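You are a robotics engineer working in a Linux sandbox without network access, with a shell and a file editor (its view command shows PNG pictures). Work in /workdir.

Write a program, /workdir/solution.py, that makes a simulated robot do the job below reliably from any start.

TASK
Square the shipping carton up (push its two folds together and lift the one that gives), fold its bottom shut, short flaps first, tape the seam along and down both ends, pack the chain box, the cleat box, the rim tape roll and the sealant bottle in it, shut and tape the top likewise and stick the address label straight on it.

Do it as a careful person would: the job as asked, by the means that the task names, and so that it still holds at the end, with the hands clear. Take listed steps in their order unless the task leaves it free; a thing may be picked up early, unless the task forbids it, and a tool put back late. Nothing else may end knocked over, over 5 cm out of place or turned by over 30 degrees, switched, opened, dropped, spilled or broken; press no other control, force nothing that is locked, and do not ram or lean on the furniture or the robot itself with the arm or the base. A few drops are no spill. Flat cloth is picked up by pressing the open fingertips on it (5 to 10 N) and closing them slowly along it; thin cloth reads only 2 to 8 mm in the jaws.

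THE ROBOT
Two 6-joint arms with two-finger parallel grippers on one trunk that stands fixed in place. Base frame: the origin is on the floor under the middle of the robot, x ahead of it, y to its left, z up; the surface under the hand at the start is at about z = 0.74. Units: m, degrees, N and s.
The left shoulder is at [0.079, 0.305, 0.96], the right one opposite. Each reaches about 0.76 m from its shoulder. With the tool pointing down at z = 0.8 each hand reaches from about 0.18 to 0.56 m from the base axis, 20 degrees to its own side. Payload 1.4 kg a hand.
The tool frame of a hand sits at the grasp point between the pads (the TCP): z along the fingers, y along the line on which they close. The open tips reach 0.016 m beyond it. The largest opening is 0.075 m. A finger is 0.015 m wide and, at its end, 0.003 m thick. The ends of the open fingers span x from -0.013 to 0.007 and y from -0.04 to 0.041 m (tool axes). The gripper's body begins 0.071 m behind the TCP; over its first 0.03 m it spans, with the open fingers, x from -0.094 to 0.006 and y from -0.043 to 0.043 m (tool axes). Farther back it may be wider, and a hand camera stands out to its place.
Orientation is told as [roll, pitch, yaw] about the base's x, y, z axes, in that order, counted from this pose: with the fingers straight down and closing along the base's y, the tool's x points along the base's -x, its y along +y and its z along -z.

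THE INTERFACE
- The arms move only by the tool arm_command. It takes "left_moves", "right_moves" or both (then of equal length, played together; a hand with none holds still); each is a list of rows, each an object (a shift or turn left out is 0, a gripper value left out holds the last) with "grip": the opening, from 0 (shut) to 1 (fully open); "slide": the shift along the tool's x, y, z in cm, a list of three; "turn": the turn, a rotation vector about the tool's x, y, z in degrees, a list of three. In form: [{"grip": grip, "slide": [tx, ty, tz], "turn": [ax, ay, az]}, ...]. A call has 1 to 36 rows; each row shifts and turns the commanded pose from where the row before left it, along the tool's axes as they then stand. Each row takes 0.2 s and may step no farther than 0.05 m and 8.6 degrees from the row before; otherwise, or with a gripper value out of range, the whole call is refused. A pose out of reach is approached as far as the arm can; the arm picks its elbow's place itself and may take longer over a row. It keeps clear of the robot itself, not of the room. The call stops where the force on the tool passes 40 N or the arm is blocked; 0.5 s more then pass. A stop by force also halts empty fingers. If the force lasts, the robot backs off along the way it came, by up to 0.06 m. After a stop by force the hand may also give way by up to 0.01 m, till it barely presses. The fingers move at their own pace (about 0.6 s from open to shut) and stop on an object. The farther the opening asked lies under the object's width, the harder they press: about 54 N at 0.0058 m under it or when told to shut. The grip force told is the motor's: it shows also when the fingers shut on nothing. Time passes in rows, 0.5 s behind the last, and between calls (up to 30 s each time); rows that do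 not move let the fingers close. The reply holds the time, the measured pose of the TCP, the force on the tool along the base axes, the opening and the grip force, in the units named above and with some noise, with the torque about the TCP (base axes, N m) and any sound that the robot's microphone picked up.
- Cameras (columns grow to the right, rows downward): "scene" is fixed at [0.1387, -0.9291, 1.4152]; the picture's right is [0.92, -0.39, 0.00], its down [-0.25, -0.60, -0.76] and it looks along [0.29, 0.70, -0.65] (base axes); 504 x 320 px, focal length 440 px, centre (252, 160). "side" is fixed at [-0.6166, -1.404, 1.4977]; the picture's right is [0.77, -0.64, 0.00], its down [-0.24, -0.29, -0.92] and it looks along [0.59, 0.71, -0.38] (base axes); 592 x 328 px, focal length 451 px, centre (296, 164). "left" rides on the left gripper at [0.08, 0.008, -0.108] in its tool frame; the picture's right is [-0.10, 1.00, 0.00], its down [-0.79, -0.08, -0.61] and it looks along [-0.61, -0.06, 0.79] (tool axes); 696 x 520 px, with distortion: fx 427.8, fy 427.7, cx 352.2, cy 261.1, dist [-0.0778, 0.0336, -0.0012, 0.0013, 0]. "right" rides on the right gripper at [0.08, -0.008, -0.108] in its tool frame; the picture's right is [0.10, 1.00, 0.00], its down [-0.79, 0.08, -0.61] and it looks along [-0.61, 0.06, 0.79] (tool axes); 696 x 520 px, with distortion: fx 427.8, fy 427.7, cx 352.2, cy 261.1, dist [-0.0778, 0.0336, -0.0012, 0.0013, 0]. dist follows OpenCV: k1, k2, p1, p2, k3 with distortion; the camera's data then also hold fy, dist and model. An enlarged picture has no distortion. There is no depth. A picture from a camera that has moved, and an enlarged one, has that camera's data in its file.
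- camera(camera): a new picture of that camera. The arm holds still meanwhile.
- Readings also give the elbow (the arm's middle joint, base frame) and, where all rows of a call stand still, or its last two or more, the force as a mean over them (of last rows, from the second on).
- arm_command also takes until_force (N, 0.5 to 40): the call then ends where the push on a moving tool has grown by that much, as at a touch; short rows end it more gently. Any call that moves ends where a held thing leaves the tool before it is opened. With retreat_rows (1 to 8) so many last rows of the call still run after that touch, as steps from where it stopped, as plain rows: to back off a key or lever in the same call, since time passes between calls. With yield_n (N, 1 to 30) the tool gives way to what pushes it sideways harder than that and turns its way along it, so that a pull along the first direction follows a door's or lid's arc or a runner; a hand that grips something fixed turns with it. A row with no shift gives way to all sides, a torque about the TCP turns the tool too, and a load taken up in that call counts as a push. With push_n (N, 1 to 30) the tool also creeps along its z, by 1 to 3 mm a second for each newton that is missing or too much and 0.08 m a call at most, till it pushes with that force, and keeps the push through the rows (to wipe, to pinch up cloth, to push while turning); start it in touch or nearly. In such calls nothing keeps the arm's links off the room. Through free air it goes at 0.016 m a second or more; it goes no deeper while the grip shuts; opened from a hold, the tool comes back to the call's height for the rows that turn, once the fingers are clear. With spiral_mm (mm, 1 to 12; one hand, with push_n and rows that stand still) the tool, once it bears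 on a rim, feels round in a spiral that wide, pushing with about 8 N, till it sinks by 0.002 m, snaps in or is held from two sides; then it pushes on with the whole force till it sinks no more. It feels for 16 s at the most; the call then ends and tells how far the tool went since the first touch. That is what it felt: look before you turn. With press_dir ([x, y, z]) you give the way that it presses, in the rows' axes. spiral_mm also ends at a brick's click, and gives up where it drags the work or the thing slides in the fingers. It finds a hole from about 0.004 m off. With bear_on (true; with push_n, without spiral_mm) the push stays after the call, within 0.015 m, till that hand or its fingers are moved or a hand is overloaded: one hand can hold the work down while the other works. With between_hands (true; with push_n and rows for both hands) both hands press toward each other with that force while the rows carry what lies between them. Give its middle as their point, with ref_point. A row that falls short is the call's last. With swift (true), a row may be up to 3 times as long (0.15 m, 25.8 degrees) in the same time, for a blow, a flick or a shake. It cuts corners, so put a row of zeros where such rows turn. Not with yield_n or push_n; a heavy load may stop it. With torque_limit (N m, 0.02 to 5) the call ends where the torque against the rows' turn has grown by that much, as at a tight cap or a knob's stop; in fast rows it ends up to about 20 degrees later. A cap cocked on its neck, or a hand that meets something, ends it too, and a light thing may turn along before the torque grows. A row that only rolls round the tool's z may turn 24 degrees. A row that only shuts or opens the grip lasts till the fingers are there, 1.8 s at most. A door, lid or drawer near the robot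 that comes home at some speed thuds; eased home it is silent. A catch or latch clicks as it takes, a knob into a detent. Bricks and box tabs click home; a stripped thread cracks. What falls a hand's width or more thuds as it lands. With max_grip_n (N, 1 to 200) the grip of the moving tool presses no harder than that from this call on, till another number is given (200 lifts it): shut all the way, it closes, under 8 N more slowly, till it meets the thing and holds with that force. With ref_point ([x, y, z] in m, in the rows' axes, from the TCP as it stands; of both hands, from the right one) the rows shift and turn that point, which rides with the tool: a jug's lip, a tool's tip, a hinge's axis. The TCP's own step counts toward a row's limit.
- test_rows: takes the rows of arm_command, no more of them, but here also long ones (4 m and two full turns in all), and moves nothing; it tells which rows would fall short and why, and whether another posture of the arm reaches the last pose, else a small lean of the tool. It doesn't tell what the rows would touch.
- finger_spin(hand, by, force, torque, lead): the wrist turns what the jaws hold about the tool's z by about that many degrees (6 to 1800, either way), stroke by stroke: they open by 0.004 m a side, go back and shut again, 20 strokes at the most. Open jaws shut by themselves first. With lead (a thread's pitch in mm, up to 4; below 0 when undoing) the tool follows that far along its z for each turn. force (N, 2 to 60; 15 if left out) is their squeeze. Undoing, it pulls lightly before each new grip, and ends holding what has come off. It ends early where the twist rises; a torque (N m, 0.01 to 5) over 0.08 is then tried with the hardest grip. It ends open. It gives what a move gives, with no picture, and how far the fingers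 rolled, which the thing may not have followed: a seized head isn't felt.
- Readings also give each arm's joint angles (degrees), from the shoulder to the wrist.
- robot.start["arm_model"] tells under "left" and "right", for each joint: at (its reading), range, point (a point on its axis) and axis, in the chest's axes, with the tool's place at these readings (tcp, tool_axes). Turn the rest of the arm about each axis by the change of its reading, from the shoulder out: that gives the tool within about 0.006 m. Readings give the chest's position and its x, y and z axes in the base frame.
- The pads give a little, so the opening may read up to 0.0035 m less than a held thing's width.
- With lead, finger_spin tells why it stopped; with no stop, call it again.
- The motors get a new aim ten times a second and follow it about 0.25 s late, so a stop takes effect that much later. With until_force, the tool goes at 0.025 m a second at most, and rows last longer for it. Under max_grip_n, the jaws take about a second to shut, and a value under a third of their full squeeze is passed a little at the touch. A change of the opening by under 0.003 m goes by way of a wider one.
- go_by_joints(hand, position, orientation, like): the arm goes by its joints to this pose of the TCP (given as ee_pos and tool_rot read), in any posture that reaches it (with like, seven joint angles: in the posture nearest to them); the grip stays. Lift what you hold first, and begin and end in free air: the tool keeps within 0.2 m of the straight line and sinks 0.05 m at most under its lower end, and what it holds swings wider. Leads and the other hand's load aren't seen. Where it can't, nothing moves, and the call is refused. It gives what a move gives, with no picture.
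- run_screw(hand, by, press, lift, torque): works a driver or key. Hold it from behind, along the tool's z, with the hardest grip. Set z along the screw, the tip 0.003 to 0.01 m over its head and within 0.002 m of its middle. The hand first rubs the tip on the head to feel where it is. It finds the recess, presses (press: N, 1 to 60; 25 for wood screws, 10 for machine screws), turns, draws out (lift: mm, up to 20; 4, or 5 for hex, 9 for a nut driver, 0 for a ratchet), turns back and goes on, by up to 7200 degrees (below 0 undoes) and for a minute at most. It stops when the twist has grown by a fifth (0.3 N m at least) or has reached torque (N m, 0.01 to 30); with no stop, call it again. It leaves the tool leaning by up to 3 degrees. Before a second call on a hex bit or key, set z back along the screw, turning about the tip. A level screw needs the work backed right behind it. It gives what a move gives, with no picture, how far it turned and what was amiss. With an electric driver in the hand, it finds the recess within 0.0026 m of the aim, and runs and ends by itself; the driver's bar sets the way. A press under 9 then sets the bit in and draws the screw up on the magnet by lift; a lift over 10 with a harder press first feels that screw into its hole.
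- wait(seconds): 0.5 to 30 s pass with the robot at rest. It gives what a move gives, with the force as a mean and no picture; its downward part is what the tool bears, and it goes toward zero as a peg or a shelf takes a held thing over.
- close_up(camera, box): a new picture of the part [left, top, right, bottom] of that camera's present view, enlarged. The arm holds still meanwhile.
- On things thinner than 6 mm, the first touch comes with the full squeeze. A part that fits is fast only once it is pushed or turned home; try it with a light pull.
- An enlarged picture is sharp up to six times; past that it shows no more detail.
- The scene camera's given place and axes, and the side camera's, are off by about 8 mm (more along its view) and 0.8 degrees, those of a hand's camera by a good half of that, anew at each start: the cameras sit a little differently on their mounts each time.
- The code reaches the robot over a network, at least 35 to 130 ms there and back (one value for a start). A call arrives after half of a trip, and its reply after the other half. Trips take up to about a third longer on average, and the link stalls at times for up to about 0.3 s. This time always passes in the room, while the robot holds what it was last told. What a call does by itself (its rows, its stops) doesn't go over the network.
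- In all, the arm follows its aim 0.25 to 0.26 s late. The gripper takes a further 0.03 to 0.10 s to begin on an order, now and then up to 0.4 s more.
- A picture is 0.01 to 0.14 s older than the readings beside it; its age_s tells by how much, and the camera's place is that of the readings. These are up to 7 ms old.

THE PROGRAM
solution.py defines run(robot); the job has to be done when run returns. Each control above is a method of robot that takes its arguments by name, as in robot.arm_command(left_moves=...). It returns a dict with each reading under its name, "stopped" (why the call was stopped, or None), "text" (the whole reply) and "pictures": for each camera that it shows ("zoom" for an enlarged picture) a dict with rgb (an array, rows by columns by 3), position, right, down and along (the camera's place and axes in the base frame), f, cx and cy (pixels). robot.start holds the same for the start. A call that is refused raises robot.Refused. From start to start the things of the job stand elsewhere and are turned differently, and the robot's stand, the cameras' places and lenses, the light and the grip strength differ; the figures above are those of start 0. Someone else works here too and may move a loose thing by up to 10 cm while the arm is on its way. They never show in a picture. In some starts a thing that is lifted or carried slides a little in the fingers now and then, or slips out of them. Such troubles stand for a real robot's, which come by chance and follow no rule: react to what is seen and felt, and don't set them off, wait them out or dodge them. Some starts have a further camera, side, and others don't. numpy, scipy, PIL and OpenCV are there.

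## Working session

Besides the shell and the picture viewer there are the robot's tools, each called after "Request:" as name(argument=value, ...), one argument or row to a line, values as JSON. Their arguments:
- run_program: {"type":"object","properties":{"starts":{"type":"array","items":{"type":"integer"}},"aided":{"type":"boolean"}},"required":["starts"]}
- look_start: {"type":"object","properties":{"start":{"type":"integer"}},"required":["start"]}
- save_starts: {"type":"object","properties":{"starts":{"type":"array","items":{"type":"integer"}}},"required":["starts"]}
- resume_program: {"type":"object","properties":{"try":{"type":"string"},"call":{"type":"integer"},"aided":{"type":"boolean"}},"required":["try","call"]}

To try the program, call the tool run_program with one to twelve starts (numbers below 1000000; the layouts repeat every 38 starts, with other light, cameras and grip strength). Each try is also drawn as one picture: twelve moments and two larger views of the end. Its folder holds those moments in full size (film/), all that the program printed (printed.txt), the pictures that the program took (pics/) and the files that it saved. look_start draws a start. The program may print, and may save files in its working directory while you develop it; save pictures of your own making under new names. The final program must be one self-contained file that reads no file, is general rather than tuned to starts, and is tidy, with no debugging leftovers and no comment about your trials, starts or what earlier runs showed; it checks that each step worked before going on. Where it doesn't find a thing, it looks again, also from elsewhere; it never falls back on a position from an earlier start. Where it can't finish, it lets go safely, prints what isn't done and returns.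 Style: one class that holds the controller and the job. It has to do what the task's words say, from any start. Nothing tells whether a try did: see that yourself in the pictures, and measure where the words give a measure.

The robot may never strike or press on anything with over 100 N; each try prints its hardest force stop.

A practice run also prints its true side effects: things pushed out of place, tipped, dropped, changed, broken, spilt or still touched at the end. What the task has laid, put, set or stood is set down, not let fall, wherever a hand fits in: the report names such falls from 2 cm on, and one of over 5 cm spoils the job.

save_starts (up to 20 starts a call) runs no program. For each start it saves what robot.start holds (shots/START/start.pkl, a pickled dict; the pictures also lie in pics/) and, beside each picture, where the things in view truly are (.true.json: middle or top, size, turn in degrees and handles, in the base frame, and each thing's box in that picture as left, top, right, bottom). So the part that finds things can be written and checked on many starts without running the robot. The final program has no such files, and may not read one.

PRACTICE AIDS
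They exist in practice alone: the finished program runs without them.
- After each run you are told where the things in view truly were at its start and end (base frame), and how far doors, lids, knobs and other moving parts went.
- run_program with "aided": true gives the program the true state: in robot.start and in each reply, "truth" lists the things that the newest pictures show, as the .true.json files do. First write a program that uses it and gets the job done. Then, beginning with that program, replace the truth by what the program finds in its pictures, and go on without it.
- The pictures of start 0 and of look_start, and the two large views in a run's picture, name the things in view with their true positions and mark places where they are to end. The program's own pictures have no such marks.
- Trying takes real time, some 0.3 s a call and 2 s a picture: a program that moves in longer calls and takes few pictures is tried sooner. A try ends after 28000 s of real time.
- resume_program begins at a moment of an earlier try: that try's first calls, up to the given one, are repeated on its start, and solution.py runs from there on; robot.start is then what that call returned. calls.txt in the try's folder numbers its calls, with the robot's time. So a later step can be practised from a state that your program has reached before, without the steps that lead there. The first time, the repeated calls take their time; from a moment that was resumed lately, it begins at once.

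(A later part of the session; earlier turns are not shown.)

```bash
cd /workdir && ls && wc -l job.py && cat solution.py && cat dev.py
```

```text
L.sh
__pycache__
dev.py
e1.py
ed.py
geo.py
job.py
kin.py
l.sh
last.sh
lib.py
lib2.py
log.txt
mont.py
off.py
pics
py
runs
s.sh
shots
show.sh
solution.py
start0
study1.py
study2.py
study3.py
study4.py
tmp
vis.py
1773 job.py
import sys; sys.path.insert(0,'/workdir')
from dev import *
def run(robot):
    Dev(robot,tries=3).run()
"""practice wrapper: logging, truth, resume"""
import os; os.environ['OMP_NUM_THREADS']=os.environ['OPENBLAS_NUM_THREADS']='1'
import sys,time,pickle,traceback,copy; sys.path.insert(0,'/workdir')
from job import *
import job
cv2.setNumThreads(1)
np.set_printoptions(precision=3,suppress=True,linewidth=200)
_log=open('log.txt','w')
_tr=open('trace.txt','w')
def trace(*a): _tr.write(' '.join(str(x) for x in a)+'\n'); _tr.flush()
def log(*a): _log.write(' '.join(str(x) for x in a)+'\n'); _log.flush(); trace(*a)
job.print=log
def loads(path):
    out=[]
    with open(path,'rb') as f:
        while True:
            try: out.append(pickle.load(f))
            except EOFError: return out
def dump(name,x):
    with open(name,'ab') as f: pickle.dump(x,f)
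mm=lambda v:np.round(np.asarray(v)*1000).astype(int).tolist()
class Dev(Packer):
    loud=(); first=0; last=99; tries=4
    def __init__(s,robot,resume=None,**kw):
        s.truth={}; s.now={}; s.n=0; s.index=0; s.step=''
        super().__init__(robot)
        if resume:
            name,f,*new=resume; s.__dict__.update(pickle.load(open(f'/workdir/runs/{name}/state{f}.pkl','rb'))); s.first=(new or [f])[0]
            if s.gun_home is None: s.gun_home=s.things.get('tape gun')
            if s.former is None and 'carton' in s.things: s.former=s.things['carton'].copy()
            log('resumed',s.t,robot.start.get('t'))
        s.t0=time.time(); s.__dict__.update(kw); s.learn(robot.start); pickle.dump(robot.start,open('start.pkl','wb'))
    def learn(s,r):
        if 'truth' in r:
            s.now={t['name'].replace('shipping carton ',''):t for t in r['truth']}; s.truth.update(s.now)
    def call(s,control,**kw):
        r=super().call(control,**kw); s.n+=1; s.learn(r)
        if control=='go_by_joints': log('   resync',kw['hand'],r.get('stopped'))
        return r
    def steps(s): s.index=s.first; return super().steps()[s.first:s.last+1]
    def attempt(s,title,step):
        s.t=s.reading['t']; s.step=title
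        pickle.dump({k:v for k,v in s.__dict__.items() if k not in('robot','reading','now','loud','last','tries','fits')},open(f'state{s.index}.pkl','wb'))
        log('== %d %s [call %d, t %.0f, real %.0f, cpu %.0f]'%(s.index,title,s.n,s.t,time.time()-s.t0,time.process_time())); count=[0]
        def wrapped():
            count[0]+=1
            if count[0]>s.tries: raise SystemExit
            try: step()
            except Trouble as e: log('   !! TROUBLE',[f'{f.name}:{f.lineno}' for f in traceback.extract_tb(e.__traceback__) if 'job.py' in f.filename]); s.report('at',HANDS); s.angles(); raise
        ok=super().attempt(title,wrapped); s.angles(); s.index+=1
        if s.index>s.last: s.t=s.reading['t']; pickle.dump({k:v for k,v in s.__dict__.items() if k not in('robot','reading','now','loud','last','tries','fits')},open(f'state{s.index}.pkl','wb')); log('== end call',s.n)
        return ok
    def let_go(s):
        try: super().let_go()
        except Trouble as e: log('   !! LET_GO',e,[f'{f.name}:{f.lineno}' for f in traceback.extract_tb(e.__traceback__) if 'job.py' in f.filename]); raise
    def run(s):
        try: super().run()
        except SystemExit: log('gave up')
        except Exception: log(traceback.format_exc())
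        import resource; log('finished t %.0f real %.0f cpu %.0f mem %d'%(s.reading['t'],time.time()-s.t0,time.process_time(),resource.getrusage(0).ru_maxrss//1024))
    def line(s,tag,hands):
        t='   [%d] %s'%(s.n,tag)
        for h in hands:
            p,R=s.pose(h); g=s.goal[h]
            t+=' |%s %s e%s a%.0f F%s'%(h[0],mm(p),mm(p-g[0]),np.linalg.norm(turn_between(R,g[1])),np.round(s.felt(h)).astype(int).tolist())+(' w%.0f'%(s.opening(h)*1000) if s.opening(h)>.0005 else '')
        for l in s.reading.get('text','').split('\n'):
            if l and not l.startswith(('t:','left_','right_','chest','left joints','right joints','stops so far','stopped in')): t+=' // '+l[:90]
        return t.replace(', ',' ')
    def report(s,tag,hands): log(s.line(tag,hands))
    def move(s,ways,*a,**kw):
        super().move(ways,*a,**kw); f=sys._getframe(1); names=[]
        while f.f_code.co_name in('go','shift','travel','move','settle','roll','rest','push','<listcomp>'): names.append(f.f_code.co_name); f=f.f_back
        fn=f.f_code.co_name
        if 'rest' in names or fn=='peer': return
        if fn=='lay_strip' and s.load['right'][0]>4 and 'right' in ways: return s.gun()
        g=lambda *ks:' '+' '.join('%s%.0f'%(k[0],s.now[k]['now']) for k in ks if k in s.now)
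        end='top' if s.index>7 else 'bottom'
        trace(s.line(fn+':%d'%f.f_lineno,ways)+(g('right wall') if fn in('open_up','bend_over') else g(*[k+' '+end+' flap' for k in('left','right','back','front')]) if fn in('fold','hold_down') else ''))
    def angles(s):
        t=' '.join('%s=%.0f'%(k[0]+k.split()[1][0].upper(),v['now']) for k,v in sorted(s.now.items(),key=lambda a:a[0].split()[1:]+a[0].split()[:1]) if 'now' in v and k.split()[0] in('left','right','front','back'))
        c=s.now.get('shipping carton'); log('       ',t,c and (mm(c['centre']),c['yaw'],c['tilt']))
    def view_of(s,camera,picture):
        v=super().view_of(camera,picture); v.n=s.n
        if s.n: dump('views.pkl',(s.n,camera,{k:x for k,x in picture.items() if k!='rgb'},{k:x for k,x in s.reading.items() if k not in('pictures','truth')}))
        return v
    def refine(s,*a,**k):
        r=super().refine(*a,**k); s.fits=getattr(s,'fits',[])[-20:]+[r]
        f=sys._getframe(1).f_code.co_name
        if f in('glance','check_unmoved','check'):
            s.note(a[0],a[3],[a[1]],()); s.show(f,r,len(a[3]))
        return r
    offset=NONE
    def versus(s,name,pose):
        t=s.truth.get({'tape gun':'red tape gun','flat carton':'shipping carton','carton':'shipping carton','loose label':'address label'}.get(name,name))
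        if not t: return ''
        if name=='carton':
            A=axes_of(pose); d=min((pose[:3]+A@(k*SHORT*(Y*cos(pose[7])+X*sin(pose[7]))+Z*(pose[6]+WALL/2)+Y*pose[8]/2)-t['centre'] for k in(1,-1)),key=np.linalg.norm)
        else: d=pose[:3]-t['centre']
        return 'err %s %.1f'%(mm(d-s.offset),0 if name in ROUND else wrap(pose[3]-t['yaw'],180))+(' tilt %s'%t['tilt'] if t.get('tilt') and name!='carton' else '')
    def note(s,name,views,guesses,a):
        dump('finds.pkl',dict(n=s.n,name=name,views=[(v.n,v.camera) for v in views],guesses=guesses,args=a,things=copy.deepcopy(s.things),errors=dict(s.errors),mount=s.mount,fixtures=s.fixtures,truth=s.truth))
    def show(s,tag,f,n):
        pose=f.pose
        log(('   [%d] %s %s %dv %.2f/%d u%.1f %s %.0f %s %s'%(s.n,tag,f.name,n,f.share,f.visible,1000*f.unsure,mm(pose[:3]),pose[3],np.round(pose[7:]*np.r_[1,1000,1,1,1,1]).astype(int).tolist() if f.name=='carton' else 'TIPPED%s'%pose[4:] if f.name in GOODS and pose[4:].any() else '',s.versus(f.name,pose))).replace(', ',' '))
    def find(s,name,views,guesses,*a):
        s.fits=[]; s.note(name,views,guesses,a); ok=super().find(name,views,guesses,*a)
        s.show('found' if ok else 'MISSED',max(s.fits,key=lambda f:f.worth),len(views)); s.fits=[]
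        return ok
    def calibrate(s,*a):
        f=super().calibrate(*a); s.show('calib',f,len(a[1])); return f
    def recalibrate(s,*a):
        super().recalibrate(*a)
        if 'shipping carton' in s.truth: s.offset=(s.things['flat carton'][:3]-s.truth['shipping carton']['centre'])*[1,1,0]
        log('   recalib',mm(s.offset),*[np.round(s.errors[h][[0,1,2,3,4,5,12,13,14]],1).tolist() for h in HANDS]); log('   ',*[k.split()[-2 if 'box' in k else -1]+s.versus(k,p)[3:].replace(', ',' ') for k,p in s.things.items()])
    def map_table(s,v):
        super().map_table(v); log('   front %.3f'%s.front); cv2.imwrite('bare.png',np.clip(s.bare[::-1,::-1]*4000,0,255).astype(np.uint8))
    def take(s,g):
        log('   take',g.hand,g.name,mm(g.pose[0]),'open',mm(g.opening),'worth %.1f'%g.worth); super().take(g)
    def put(s,hand,point,*a):
        log('   put',hand,s.held[hand].name,mm(point)); super().put(hand,point,*a)
    def shows_inside(s,name):
        def tracer(f,ev,arg):
            if f.f_code.co_name!='shows_inside' or 'job.py' not in f.f_code.co_filename: return None
            if ev=='return' and 'window' in f.f_locals:
                L=f.f_locals; v=L['view']; k=(np.linalg.norm(L['place'][0]-L['floor'].mean(0))/v.focal[0])**2*1e6
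                top,seam=s.carton; w=lambda t:mm((np.array(t['centre'])+s.offset-np.r_[top[:2],TABLE])@np.column_stack([heading(seam),heading(seam-90),Z]))
                log(('   [%d] inside %s %s %dv %s | %s'%(s.n,name,arg,len(L['views']),[int(k*((colour_map(v,SHAPES[g][0])>.6)&(L['window']*v.free>0)).sum()) for g in GOODS],
                    ' '.join('%s%s %.0f/%s'%(g[:2],w(s.now[g]),wrap(s.now[g]['yaw']-seam,180),s.now[g].get('tilt',0)) for g in GOODS if g in s.now and max(np.abs(w(s.now[g])))<110))).replace(', ',' '))
            return tracer
        sys.settrace(tracer)
        try: return super().shows_inside(name)
        finally: sys.settrace(None)
    def true_roller(s):
        g=s.now.get('red tape gun')
        if not g: return None
        c=np.array(g['centre']); h=np.array(g['handles'][0]); G0=s.pose('right')[1]@GUN_HOLD.T
        gz=G0[:,2]; v=h-c; v=unit(v-gz*(v@gz)); gx=turn(gz,-np.degrees(np.arctan2(.017,.09)))@-v
        return c+np.column_stack([gx,cross(gz,gx),gz])@ROLLER+s.offset
    def gun(s):
        r=s.true_roller(); top,seam=s.carton; f=lambda p:mm([(p-top)@heading(seam),(p-top)@heading(seam-90),p[2]-top[2]]); F=s.felt('right')
        trace(('   [%d] roller goal %s read %s true %s F %s %s'%(s.n,f(s.goal['right'][0]),f(s.pose('right')[0]),None if r is None else f(r),np.round([F@heading(seam),F@heading(seam-90),F[2]]).astype(int).tolist(),''.join(l[6:] for l in s.reading['text'].split('\n') if 'heard' in l))).replace(', ',' '))
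    def taped(s):
        def tracer(f,ev,arg):
            if f.f_code.co_name!='taped' or 'job.py' not in f.f_code.co_filename: return None
            if ev=='return' and 'seen' in f.f_locals: L=f.f_locals; log('   tape',np.round(100*L['redder']/np.maximum(L['seen'],1)).astype(int),L['seen'])
            return tracer
        sys.settrace(tracer)
        try: return super().taped()
        finally: sys.settrace(None)
    def hold_down(s):
        super().hold_down()
```

Request:
run_program(
  starts=[16,23,4,24,28,15,29,31],
  aided=true,
)

```text
start 16: the program ran to its end; ended at 641 s after 276 calls; force stops 0; side effects: none; picture: runs/069_start16/film.png
truly, at the start (base frame, m): shipping carton middle [0.483, -0.189, 0.742], turned -74.0 degrees; chain box middle [0.405, 0.199, 0.754], turned 168.0 degrees; shipping carton inside top [0.438, -0.202, 0.818], turned -74.0 degrees; cleat box middle [0.417, -0.002, 0.753], turned 84.0 degrees; rim tape roll middle [0.339, -0.06, 0.753], turned 107.0 degrees; sealant bottle middle [0.502, -0.018, 0.777], turned -53.0 degrees; address label middle [0.639, 0.088, 0.815], turned -62.0 degrees; shipping carton left bottom flap middle [0.391, -0.184, 0.748], turned to 0.0 degrees (shut 90.0, open 0.0); shipping carton front bottom flap middle [0.395, -0.214, 0.742], turned to 0.0 degrees (shut 90.0, open 0.0); shipping carton back bottom flap middle [0.436, -0.358, 0.751], turned to 0.0 degrees (shut 90.0, open 0.0); pad pin middle [0.465, 0.349, 0.766], turned 14.0 degrees; shipping carton left wall middle [0.475, -0.16, 0.748], turned to 2.0 degrees (shut 90.0, open 0.0); shipping carton right bottom flap middle [0.447, -0.386, 0.744], turned to -0.0 degrees (shut 90.0, open 0.0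); shipping carton back wall middle [0.524, -0.334, 0.751], turned to 178.0 degrees (shut 90.0, open 0.0); transport wedge middle [0.535, 0.344, 0.779], turned -90.0 degrees; pin board middle [0.5, 0.345, 0.754], turned -90.0 degrees
truly, at the end (base frame, m): shipping carton middle [0.459, -0.03, 0.756], turned -84.0 degrees; chain box middle [0.405, 0.199, 0.754], turned 168.0 degrees; shipping carton inside top [0.413, -0.045, 0.832], turned -84.0 degrees; cleat box middle [0.455, 0.083, 0.753], turned -180.0 degrees; rim tape roll middle [0.535, 0.185, 0.753], turned 137.0 degrees; sealant bottle middle [0.356, 0.123, 0.777], turned -54.0 degrees; address label middle [0.639, 0.088, 0.815], turned -62.0 degrees
truly, parts that move: shipping carton left bottom flap turns from 90 (shut) to 0 (open) degrees: 0 at the start, 0 to 0.1 on the way, 0.1 at the end; shipping carton front bottom flap turns from 90 (shut) to 0 (open) degrees: 0 at the start, 0 to 0.3 on the way, 0.3 at the end; shipping carton back bottom flap turns from 90 (shut) to 0 (open) degrees: 0 at the start, 0 to 0 on the way, 0 at the end; shipping carton left wall turns from 90 (shut) to 0 (open) degrees: 2 at the start, 2 to 86.4 on the way, 16.8 at the end; shipping carton right bottom flap turns from 90 (shut) to 0 (open) degrees: -0 at the start, -0 to 0.2 on the way, 0.2 at the end; shipping carton back wall turns from 90 (shut) to 0 (open) degrees: 178 at the start, 93.6 to 178 on the way, 163.2 at the end; shipping carton right wall turns from 90 (shut) to 0 (open) degrees: 2 at the start, 2 to 86.4 on the way, 16.8 at the end; shipping carton left top flap turns from 90 (shut) to 0 (open) degrees: 0 at the start, -0.6 to 0 on the way, -0.3 at the end

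start 23: the program ran to its end; ended at 723 s after 294 calls; force stops 0; side effects: none; picture: runs/069_start23/film.png
truly, at the start (base frame, m): shipping carton middle [0.465, -0.115, 0.742], turned -90.0 degrees; chain box middle [0.407, 0.277, 0.754], turned 17.0 degrees; shipping carton inside top [0.418, -0.115, 0.818], turned -90.0 degrees; cleat box middle [0.291, 0.105, 0.753], turned 88.0 degrees; rim tape roll middle [0.548, 0.022, 0.753], turned -80.0 degrees; sealant bottle middle [0.297, -0.045, 0.777], turned -79.0 degrees; address label middle [0.54, 0.16, 0.815], turned -90.0 degrees; shipping carton left bottom flap middle [0.378, -0.085, 0.748], turned to 0.0 degrees (shut 90.0, open 0.0); shipping carton front bottom flap middle [0.374, -0.115, 0.742], turned to 0.0 degrees (shut 90.0, open 0.0); pad pin middle [0.415, 0.399, 0.766], turned 14.0 degrees; shipping carton back bottom flap middle [0.374, -0.265, 0.751], turned to 0.0 degrees (shut 90.0, open 0.0); shipping carton left wall middle [0.465, -0.085, 0.748], turned to 2.0 degrees (shut 90.0, open 0.0); transport wedge middle [0.485, 0.394, 0.779], turned -90.0 degrees; pin board middle [0.45, 0.395, 0.754], turned -90.0 degrees; shipping carton back wall middle [0.465, -0.265, 0.751], turned to 178.0 degrees (shut 90.0, open 0.0); shipping carton right wall middle [0.465, -0.295, 0.744], turned to 2.0 degrees (shut 90.0, open 0.0)
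truly, at the end (base frame, m): shipping carton middle [0.339, 0.078, 0.764], turned -74.0 degrees; chain box middle [0.407, 0.277, 0.754], turned 16.0 degrees; shipping carton inside top [0.299, 0.049, 0.839], turned -74.0 degrees; cleat box middle [0.276, 0.12, 0.753], turned 94.0 degrees; rim tape roll middle [0.284, 0.223, 0.753], turned -143.0 degrees; sealant bottle middle [0.369, 0.222, 0.777], turned -50.0 degrees; address label middle [0.54, 0.16, 0.815], turned -90.0 degrees
truly, parts that move: shipping carton left bottom flap turns from 90 (shut) to 0 (open) degrees: 0 at the start, 0 to 0 on the way, 0 at the end; shipping carton front bottom flap turns from 90 (shut) to 0 (open) degrees: 0 at the start, 0 to 1.1 on the way, 0.6 at the end; shipping carton back bottom flap turns from 90 (shut) to 0 (open) degrees: 0 at the start, 0 to 0.1 on the way, 0.1 at the end; shipping carton left wall turns from 90 (shut) to 0 (open) degrees: 2 at the start, 2 to 88.7 on the way, 12.1 at the end; shipping carton back wall turns from 90 (shut) to 0 (open) degrees: 178 at the start, 91.3 to 178 on the way, 167.9 at the end; shipping carton right wall turns from 90 (shut) to 0 (open) degrees: 2 at the start, 2 to 88.7 on the way, 12.1 at the end; shipping carton left top flap turns from 90 (shut) to 0 (open) degrees: 0 at the start, -1.1 to 0 on the way, -0.9 at the end; shipping carton front top flap turns from 90 (shut) to 0 (open) degrees: 0 at the start, 0 to 5 on the way, 1.1 at the end

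start 4: the program ran to its end; ended at 628 s after 269 calls; force stops 0; side effects: none; picture: runs/069_start4/film.png
truly, at the start (base frame, m): shipping carton middle [0.466, -0.256, 0.742], turned -96.0 degrees; chain box middle [0.427, 0.093, 0.754], turned -120.0 degrees; shipping carton inside top [0.419, -0.251, 0.818], turned -96.0 degrees; cleat box middle [0.46, -0.063, 0.753], turned -124.0 degrees; rim tape roll middle [0.303, 0.089, 0.753], turned 104.0 degrees; sealant bottle middle [0.296, -0.052, 0.777], turned 23.0 degrees; address label middle [0.558, -0.011, 0.815], turned -94.0 degrees; shipping carton front bottom flap middle [0.375, -0.246, 0.742], turned to 0.0 degrees (shut 90.0, open 0.0); shipping carton left bottom flap middle [0.382, -0.217, 0.748], turned to 0.0 degrees (shut 90.0, open 0.0); shipping carton back bottom flap middle [0.36, -0.395, 0.751], turned to 0.0 degrees (shut 90.0, open 0.0); shipping carton right bottom flap middle [0.36, -0.426, 0.744], turned to -0.0 degrees (shut 90.0, open 0.0); shipping carton left wall middle [0.469, -0.226, 0.748], turned to 2.0 degrees (shut 90.0, open 0.0); shipping carton back wall middle [0.45, -0.405, 0.751], turned to 178.0 degrees (shut 90.0, open 0.0); pad pin middle [0.415, 0.248, 0.766], turned 14.0 degrees; pad board middle [0.45, 0.515, 0.752], turned -90.0 degrees; shipping carton right wall middle [0.447, -0.435, 0.744], turned to 2.0 degrees (shut 90.0, open 0.0)
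truly, at the end (base frame, m): shipping carton middle [0.435, -0.17, 0.754], turned -96.0 degrees; chain box middle [0.444, 0.128, 0.754], turned -180.0 degrees; shipping carton inside top [0.397, -0.166, 0.836], turned -96.0 degrees; cleat box middle [0.288, -0.292, 0.753], turned 90.0 degrees; rim tape roll middle [0.303, 0.089, 0.753], turned 104.0 degrees; sealant bottle middle [0.28, 0.189, 0.777], turned 53.0 degrees; address label middle [0.558, -0.011, 0.815], turned -94.0 degrees; shipping carton right bottom flap middle [0.334, -0.338, 0.786], turned to 0.0 degrees (shut 90.0, open 0.0); shipping carton back bottom flap middle [0.336, -0.304, 0.811], turned to -0.0 degrees (shut 90.0, open 0.0)
truly, parts that move: shipping carton front bottom flap turns from 90 (shut) to 0 (open) degrees: 0 at the start, 0 to 0.3 on the way, 0.3 at the end; shipping carton left bottom flap turns from 90 (shut) to 0 (open) degrees: 0 at the start, 0 to 0 on the way, 0 at the end; shipping carton back bottom flap turns from 90 (shut) to 0 (open) degrees: 0 at the start, 0 to 0 on the way, -0 at the end; shipping carton right bottom flap turns from 90 (shut) to 0 (open) degrees: -0 at the start, -0 to -0 on the way, 0 at the end; shipping carton left wall turns from 90 (shut) to 0 (open) degrees: 2 at the start, 2 to 87.1 on the way, 16.6 at the end; shipping carton back wall turns from 90 (shut) to 0 (open) degrees: 178 at the start, 92.9 to 178 on the way, 163.4 at the end; shipping carton right wall turns from 90 (shut) to 0 (open) degrees: 2 at the start, 2 to 87.1 on the way, 16.6 at the end; shipping carton left top flap turns from 90 (shut) to 0 (open) degrees: 0 at the start, -1.3 to 0 on the way, -1.1 at the end

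start 24: the program ran to its end; ended at 610 s after 287 calls; force stops 1, the hardest at 46 N; side effects: none; picture: runs/069_start24/film.png
truly, at the start (base frame, m): shipping carton middle [0.426, -0.168, 0.742], turned -96.0 degrees; chain box middle [0.337, 0.178, 0.754], turned 16.0 degrees; shipping carton inside top [0.379, -0.163, 0.818], turned -96.0 degrees; cleat box middle [0.427, 0.009, 0.753], turned 27.0 degrees; rim tape roll middle [0.33, 0.013, 0.753], turned 147.0 degrees; sealant bottle middle [0.274, -0.069, 0.777], turned 41.0 degrees; address label middle [0.526, 0.061, 0.815], turned -95.0 degrees; shipping carton left bottom flap middle [0.342, -0.129, 0.748], turned to 0.0 degrees (shut 90.0, open 0.0); shipping carton front bottom flap middle [0.335, -0.158, 0.742], turned to 0.0 degrees (shut 90.0, open 0.0); shipping carton left wall middle [0.429, -0.138, 0.748], turned to 2.0 degrees (shut 90.0, open 0.0); shipping carton back bottom flap middle [0.319, -0.307, 0.751], turned to 0.0 degrees (shut 90.0, open 0.0); shipping carton right bottom flap middle [0.319, -0.337, 0.744], turned to -0.0 degrees (shut 90.0, open 0.0); shipping carton back wall middle [0.409, -0.317, 0.751], turned to 178.0 degrees (shut 90.0, open 0.0); shipping carton left top flap middle [0.516, -0.148, 0.748], turned to 0.0 degrees (shut 90.0, open 0.0); shipping carton right wall middle [0.406, -0.347, 0.744], turned to 2.0 degrees (shut 90.0, open 0.0); shipping carton front top flap middle [0.517, -0.179, 0.742], turned to 0.0 degrees (shut 90.0, open 0.0)
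truly, at the end (base frame, m): shipping carton middle [0.364, -0.084, 0.742], turned -103.0 degrees; chain box middle [0.337, 0.178, 0.754], turned 16.0 degrees; shipping carton inside top [0.318, -0.073, 0.818], turned -103.0 degrees; cleat box middle [0.466, 0.179, 0.753], turned 180.0 degrees; rim tape roll middle [0.29, 0.081, 0.753], turned 146.0 degrees; sealant bottle middle [0.288, 0.261, 0.777], turned 42.0 degrees; address label middle [0.527, 0.062, 0.815], turned -96.0 degrees
truly, parts that move: shipping carton left bottom flap turns from 90 (shut) to 0 (open) degrees: 0 at the start, 0 to 0.1 on the way, 0.1 at the end; shipping carton front bottom flap turns from 90 (shut) to 0 (open) degrees: 0 at the start, 0 to 0.1 on the way, 0 at the end; shipping carton left wall turns from 90 (shut) to 0 (open) degrees: 2 at the start, 2 to 84.8 on the way, 14 at the end; shipping carton back bottom flap turns from 90 (shut) to 0 (open) degrees: 0 at the start, 0 to 2.6 on the way, 1 at the end; shipping carton right bottom flap turns from 90 (shut) to 0 (open) degrees: -0 at the start, -0.7 to -0 on the way, -0.7 at the end; shipping carton back wall turns from 90 (shut) to 0 (open) degrees: 178 at the start, 95.2 to 178 on the way, 166 at the end; shipping carton left top flap turns from 90 (shut) to 0 (open) degrees: 0 at the start, -1.2 to 0.3 on the way, 0.3 at the end; shipping carton right wall turns from 90 (shut) to 0 (open) degrees: 2 at the start, 2 to 84.8 on the way, 14 at the end

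start 28: the program ran to its end; ended at 750 s after 326 calls; force stops 0; side effects: none; picture: runs/069_start28/film.png
truly, at the start (base frame, m): shipping carton middle [0.545, -0.236, 0.742], turned -89.0 degrees; chain box middle [0.402, 0.056, 0.754], turned 172.0 degrees; shipping carton inside top [0.498, -0.237, 0.818], turned -89.0 degrees; cleat box middle [0.419, -0.091, 0.753], turned 130.0 degrees; rim tape roll middle [0.575, -0.066, 0.753], turned 72.0 degrees; sealant bottle middle [0.36, -0.168, 0.777], turned 173.0 degrees; address label middle [0.525, 0.09, 0.815], turned -78.0 degrees; shipping carton front bottom flap middle [0.453, -0.237, 0.742], turned to 0.0 degrees (shut 90.0, open 0.0); shipping carton left bottom flap middle [0.457, -0.207, 0.748], turned to 0.0 degrees (shut 90.0, open 0.0); pad pin middle [0.465, 0.298, 0.766], turned 14.0 degrees; shipping carton back bottom flap middle [0.455, -0.387, 0.751], turned to 0.0 degrees (shut 90.0, open 0.0); shipping carton right bottom flap middle [0.459, -0.417, 0.744], turned to -0.0 degrees (shut 90.0, open 0.0); transport wedge middle [0.535, 0.294, 0.779], turned -90.0 degrees; pin board middle [0.5, 0.295, 0.754], turned -90.0 degrees; pad board middle [0.5, 0.565, 0.752], turned -90.0 degrees; shipping carton left wall middle [0.544, -0.206, 0.748], turned to 2.0 degrees (shut 90.0, open 0.0)
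truly, at the end (base frame, m): shipping carton middle [0.498, -0.085, 0.742], turned -81.0 degrees; chain box middle [0.379, 0.384, 0.754], turned -149.0 degrees; shipping carton inside top [0.451, -0.092, 0.818], turned -81.0 degrees; cleat box middle [0.337, -0.337, 0.753], turned 120.0 degrees; rim tape roll middle [0.332, 0.26, 0.753], turned 162.0 degrees; sealant bottle middle [0.334, 0.162, 0.777], turned -143.0 degrees; address label middle [0.511, 0.107, 0.815], turned -86.0 degrees
truly, parts that move: shipping carton front bottom flap turns from 90 (shut) to 0 (open) degrees: 0 at the start, 0 to 0.1 on the way, 0 at the end; shipping carton left bottom flap turns from 90 (shut) to 0 (open) degrees: 0 at the start, 0 to 0.1 on the way, 0.1 at the end; shipping carton back bottom flap turns from 90 (shut) to 0 (open) degrees: 0 at the start, 0 to 0 on the way, 0 at the end; shipping carton right bottom flap turns from 90 (shut) to 0 (open) degrees: -0 at the start, -0.1 to -0 on the way, -0.1 at the end; shipping carton left wall turns from 90 (shut) to 0 (open) degrees: 2 at the start, 2 to 86.5 on the way, 14.1 at the end; shipping carton back wall turns from 90 (shut) to 0 (open) degrees: 178 at the start, 93.5 to 178 on the way, 165.9 at the end; shipping carton right wall turns from 90 (shut) to 0 (open) degrees: 2 at the start, 2 to 86.5 on the way, 14.1 at the end; shipping carton left top flap turns from 90 (shut) to 0 (open) degrees: 0 at the start, -1.4 to 0 on the way, -1.1 at the end

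start 15: the program ran to its end; ended at 658 s after 275 calls; force stops 0; side effects: none; picture: runs/069_start15/film.png
truly, at the start (base frame, m): shipping carton middle [0.473, -0.178, 0.742], turned -61.0 degrees; chain box middle [0.462, 0.095, 0.754], turned 161.0 degrees; shipping carton inside top [0.432, -0.201, 0.818], turned -61.0 degrees; cleat box middle [0.535, 0.202, 0.753], turned 124.0 degrees; rim tape roll middle [0.592, 0.025, 0.753], turned -159.0 degrees; sealant bottle middle [0.426, 0.014, 0.777], turned -99.0 degrees; address label middle [0.69, 0.113, 0.815], turned -87.0 degrees; shipping carton left bottom flap middle [0.382, -0.194, 0.748], turned to 0.0 degrees (shut 90.0, open 0.0); shipping carton front bottom flap middle [0.394, -0.223, 0.742], turned to 0.0 degrees (shut 90.0, open 0.0); shipping carton left wall middle [0.459, -0.152, 0.748], turned to 2.0 degrees (shut 90.0, open 0.0); pad pin middle [0.515, 0.349, 0.766], turned 14.0 degrees; shipping carton left top flap middle [0.535, -0.109, 0.748], turned to 0.0 degrees (shut 90.0, open 0.0); shipping carton back bottom flap middle [0.467, -0.353, 0.751], turned to 0.0 degrees (shut 90.0, open 0.0); shipping carton front top flap middle [0.553, -0.133, 0.742], turned to 0.0 degrees (shut 90.0, open 0.0); pin board middle [0.55, 0.345, 0.754], turned -90.0 degrees; transport wedge middle [0.585, 0.344, 0.779], turned -90.0 degrees
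truly, at the end (base frame, m): shipping carton middle [0.421, 0.058, 0.759], turned -88.0 degrees; chain box middle [0.42, 0.16, 0.754], turned -160.0 degrees; shipping carton inside top [0.374, 0.043, 0.835], turned -88.0 degrees; cleat box middle [0.535, 0.202, 0.753], turned 124.0 degrees; rim tape roll middle [0.592, 0.025, 0.753], turned -159.0 degrees; sealant bottle middle [0.427, 0.218, 0.777], turned -73.0 degrees; address label middle [0.69, 0.113, 0.815], turned -87.0 degrees
truly, parts that move: shipping carton left bottom flap turns from 90 (shut) to 0 (open) degrees: 0 at the start, 0 to 0.1 on the way, 0.1 at the end; shipping carton front bottom flap turns from 90 (shut) to 0 (open) degrees: 0 at the start, 0 to 0.3 on the way, 0.2 at the end; shipping carton left wall turns from 90 (shut) to 0 (open) degrees: 2 at the start, 2 to 86.9 on the way, 22.9 at the end; shipping carton left top flap turns from 90 (shut) to 0 (open) degrees: 0 at the start, -1.4 to 0 on the way, -1.1 at the end; shipping carton back bottom flap turns from 90 (shut) to 0 (open) degrees: 0 at the start, 0 to 0 on the way, 0 at the end; shipping carton front top flap turns from 90 (shut) to 0 (open) degrees: 0 at the start, 0 to 1.1 on the way, 1.1 at the end; shipping carton back wall turns from 90 (shut) to 0 (open) degrees: 178 at the start, 93.1 to 178 on the way, 157.1 at the end; shipping carton right bottom flap turns from 90 (shut) to 0 (open) degrees: -0 at the start, -0 to 0.5 on the way, 0.5 at the end

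start 29: the program ran to its end; ended at 642 s after 281 calls; force stops 0; side effects: carton back top is still touched; picture: runs/069_start29/film.png
truly, at the start (base frame, m): shipping carton middle [0.492, -0.177, 0.742], turned -74.0 degrees; chain box middle [0.492, 0.205, 0.754], turned 108.0 degrees; shipping carton inside top [0.447, -0.19, 0.818], turned -74.0 degrees; cleat box middle [0.515, 0.052, 0.753], turned -18.0 degrees; rim tape roll middle [0.652, -0.03, 0.753], turned -148.0 degrees; sealant bottle middle [0.466, -0.021, 0.777], turned 73.0 degrees; address label middle [0.705, 0.097, 0.815], turned -58.0 degrees; shipping carton left bottom flap middle [0.4, -0.172, 0.748], turned to 0.0 degrees (shut 90.0, open 0.0); shipping carton front bottom flap middle [0.405, -0.202, 0.742], turned to 0.0 degrees (shut 90.0, open 0.0); shipping carton left wall middle [0.484, -0.148, 0.748], turned to 2.0 degrees (shut 90.0, open 0.0); pad pin middle [0.515, 0.349, 0.766], turned 14.0 degrees; shipping carton back bottom flap middle [0.447, -0.346, 0.751], turned to 0.0 degrees (shut 90.0, open 0.0); shipping carton left top flap middle [0.568, -0.123, 0.748], turned to 0.0 degrees (shut 90.0, open 0.0); pin board middle [0.55, 0.345, 0.754], turned -90.0 degrees; shipping carton front top flap middle [0.58, -0.151, 0.742], turned to 0.0 degrees (shut 90.0, open 0.0); transport wedge middle [0.585, 0.344, 0.779], turned -90.0 degrees
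truly, at the end (base frame, m): shipping carton middle [0.27, 0.155, 0.085], turned -89.0 degrees; chain box middle [0.492, 0.205, 0.754], turned 108.0 degrees; cleat box middle [0.568, 0.102, 0.753], turned -3.0 degrees; rim tape roll middle [0.652, -0.03, 0.753], turned -148.0 degrees; sealant bottle middle [0.36, 0.325, 0.777], turned 63.0 degrees; address label middle [0.705, 0.097, 0.815], turned -58.0 degrees
truly, parts that move: shipping carton left bottom flap turns from 90 (shut) to 0 (open) degrees: 0 at the start, 0 to 0 on the way, -0 at the end; shipping carton front bottom flap turns from 90 (shut) to 0 (open) degrees: 0 at the start, -1 to 0.1 on the way, -1 at the end; shipping carton left wall turns from 90 (shut) to 0 (open) degrees: 2 at the start, 2 to 87.3 on the way, 18.5 at the end; shipping carton back bottom flap turns from 90 (shut) to 0 (open) degrees: 0 at the start, 0 to 0.5 on the way, 0.4 at the end; shipping carton left top flap turns from 90 (shut) to 0 (open) degrees: 0 at the start, -2.4 to 0 on the way, -0.6 at the end; shipping carton front top flap turns from 90 (shut) to 0 (open) degrees: 0 at the start, 0 to 4.3 on the way, 2 at the end; shipping carton right bottom flap turns from 90 (shut) to 0 (open) degrees: -0 at the start, -0.2 to 0.8 on the way, -0.2 at the end; shipping carton back wall turns from 90 (shut) to 0 (open) degrees: 178 at the start, 92.7 to 178 on the way, 161.5 at the end

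start 31: the program ran to its end; ended at 647 s after 287 calls; force stops 1, the hardest at 40 N; side effects: none; picture: runs/069_start31/film.png
truly, at the start (base frame, m): shipping carton middle [0.382, -0.18, 0.742], turned -90.0 degrees; chain box middle [0.472, 0.119, 0.754], turned 58.0 degrees; shipping carton inside top [0.335, -0.181, 0.818], turned -90.0 degrees; cleat box middle [0.363, -0.003, 0.753], turned -13.0 degrees; rim tape roll middle [0.372, 0.189, 0.753], turned -20.0 degrees; sealant bottle middle [0.458, -0.011, 0.777], turned 137.0 degrees; address label middle [0.62, 0.003, 0.815], turned -86.0 degrees; shipping carton front bottom flap middle [0.291, -0.181, 0.742], turned to 0.0 degrees (shut 90.0, open 0.0); shipping carton left bottom flap middle [0.295, -0.151, 0.748], turned to 0.0 degrees (shut 90.0, open 0.0); shipping carton back bottom flap middle [0.292, -0.331, 0.751], turned to 0.0 degrees (shut 90.0, open 0.0); shipping carton left wall middle [0.382, -0.15, 0.748], turned to 2.0 degrees (shut 90.0, open 0.0); shipping carton back wall middle [0.384, -0.33, 0.751], turned to 178.0 degrees (shut 90.0, open 0.0); shipping carton right bottom flap middle [0.296, -0.361, 0.744], turned to -0.0 degrees (shut 90.0, open 0.0); shipping carton right wall middle [0.384, -0.36, 0.744], turned to 2.0 degrees (shut 90.0, open 0.0); shipping carton left top flap middle [0.47, -0.149, 0.748], turned to 0.0 degrees (shut 90.0, open 0.0); shipping carton front top flap middle [0.474, -0.18, 0.742], turned to 0.0 degrees (shut 90.0, open 0.0)
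truly, at the end (base frame, m): shipping carton middle [0.366, -0.104, 0.742], turned -80.0 degrees; chain box middle [0.472, 0.119, 0.754], turned 58.0 degrees; shipping carton inside top [0.32, -0.112, 0.818], turned -80.0 degrees; cleat box middle [0.284, 0.039, 0.753], turned -151.0 degrees; rim tape roll middle [0.372, 0.189, 0.753], turned -20.0 degrees; sealant bottle middle [0.286, 0.157, 0.777], turned 150.0 degrees; address label middle [0.62, 0.003, 0.815], turned -86.0 degrees
truly, parts that move: shipping carton front bottom flap turns from 90 (shut) to 0 (open) degrees: 0 at the start, 0 to 0.2 on the way, 0.1 at the end; shipping carton left bottom flap turns from 90 (shut) to 0 (open) degrees: 0 at the start, 0 to 0.1 on the way, 0.1 at the end; shipping carton back bottom flap turns from 90 (shut) to 0 (open) degrees: 0 at the start, 0 to 0.1 on the way, 0.1 at the end; shipping carton left wall turns from 90 (shut) to 0 (open) degrees: 2 at the start, 2 to 84.8 on the way, 17.1 at the end; shipping carton back wall turns from 90 (shut) to 0 (open) degrees: 178 at the start, 95.2 to 178 on the way, 165.1 at the end; shipping carton right bottom flap turns from 90 (shut) to 0 (open) degrees: -0 at the start, -0.1 to 0.4 on the way, -0.1 at the end; shipping carton right wall turns from 90 (shut) to 0 (open) degrees: 2 at the start, 2 to 84.8 on the way, 14.9 at the end; shipping carton left top flap turns from 90 (shut) to 0 (open) degrees: 0 at the start, 0 to 0.1 on the way, 0.1 at the end
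```

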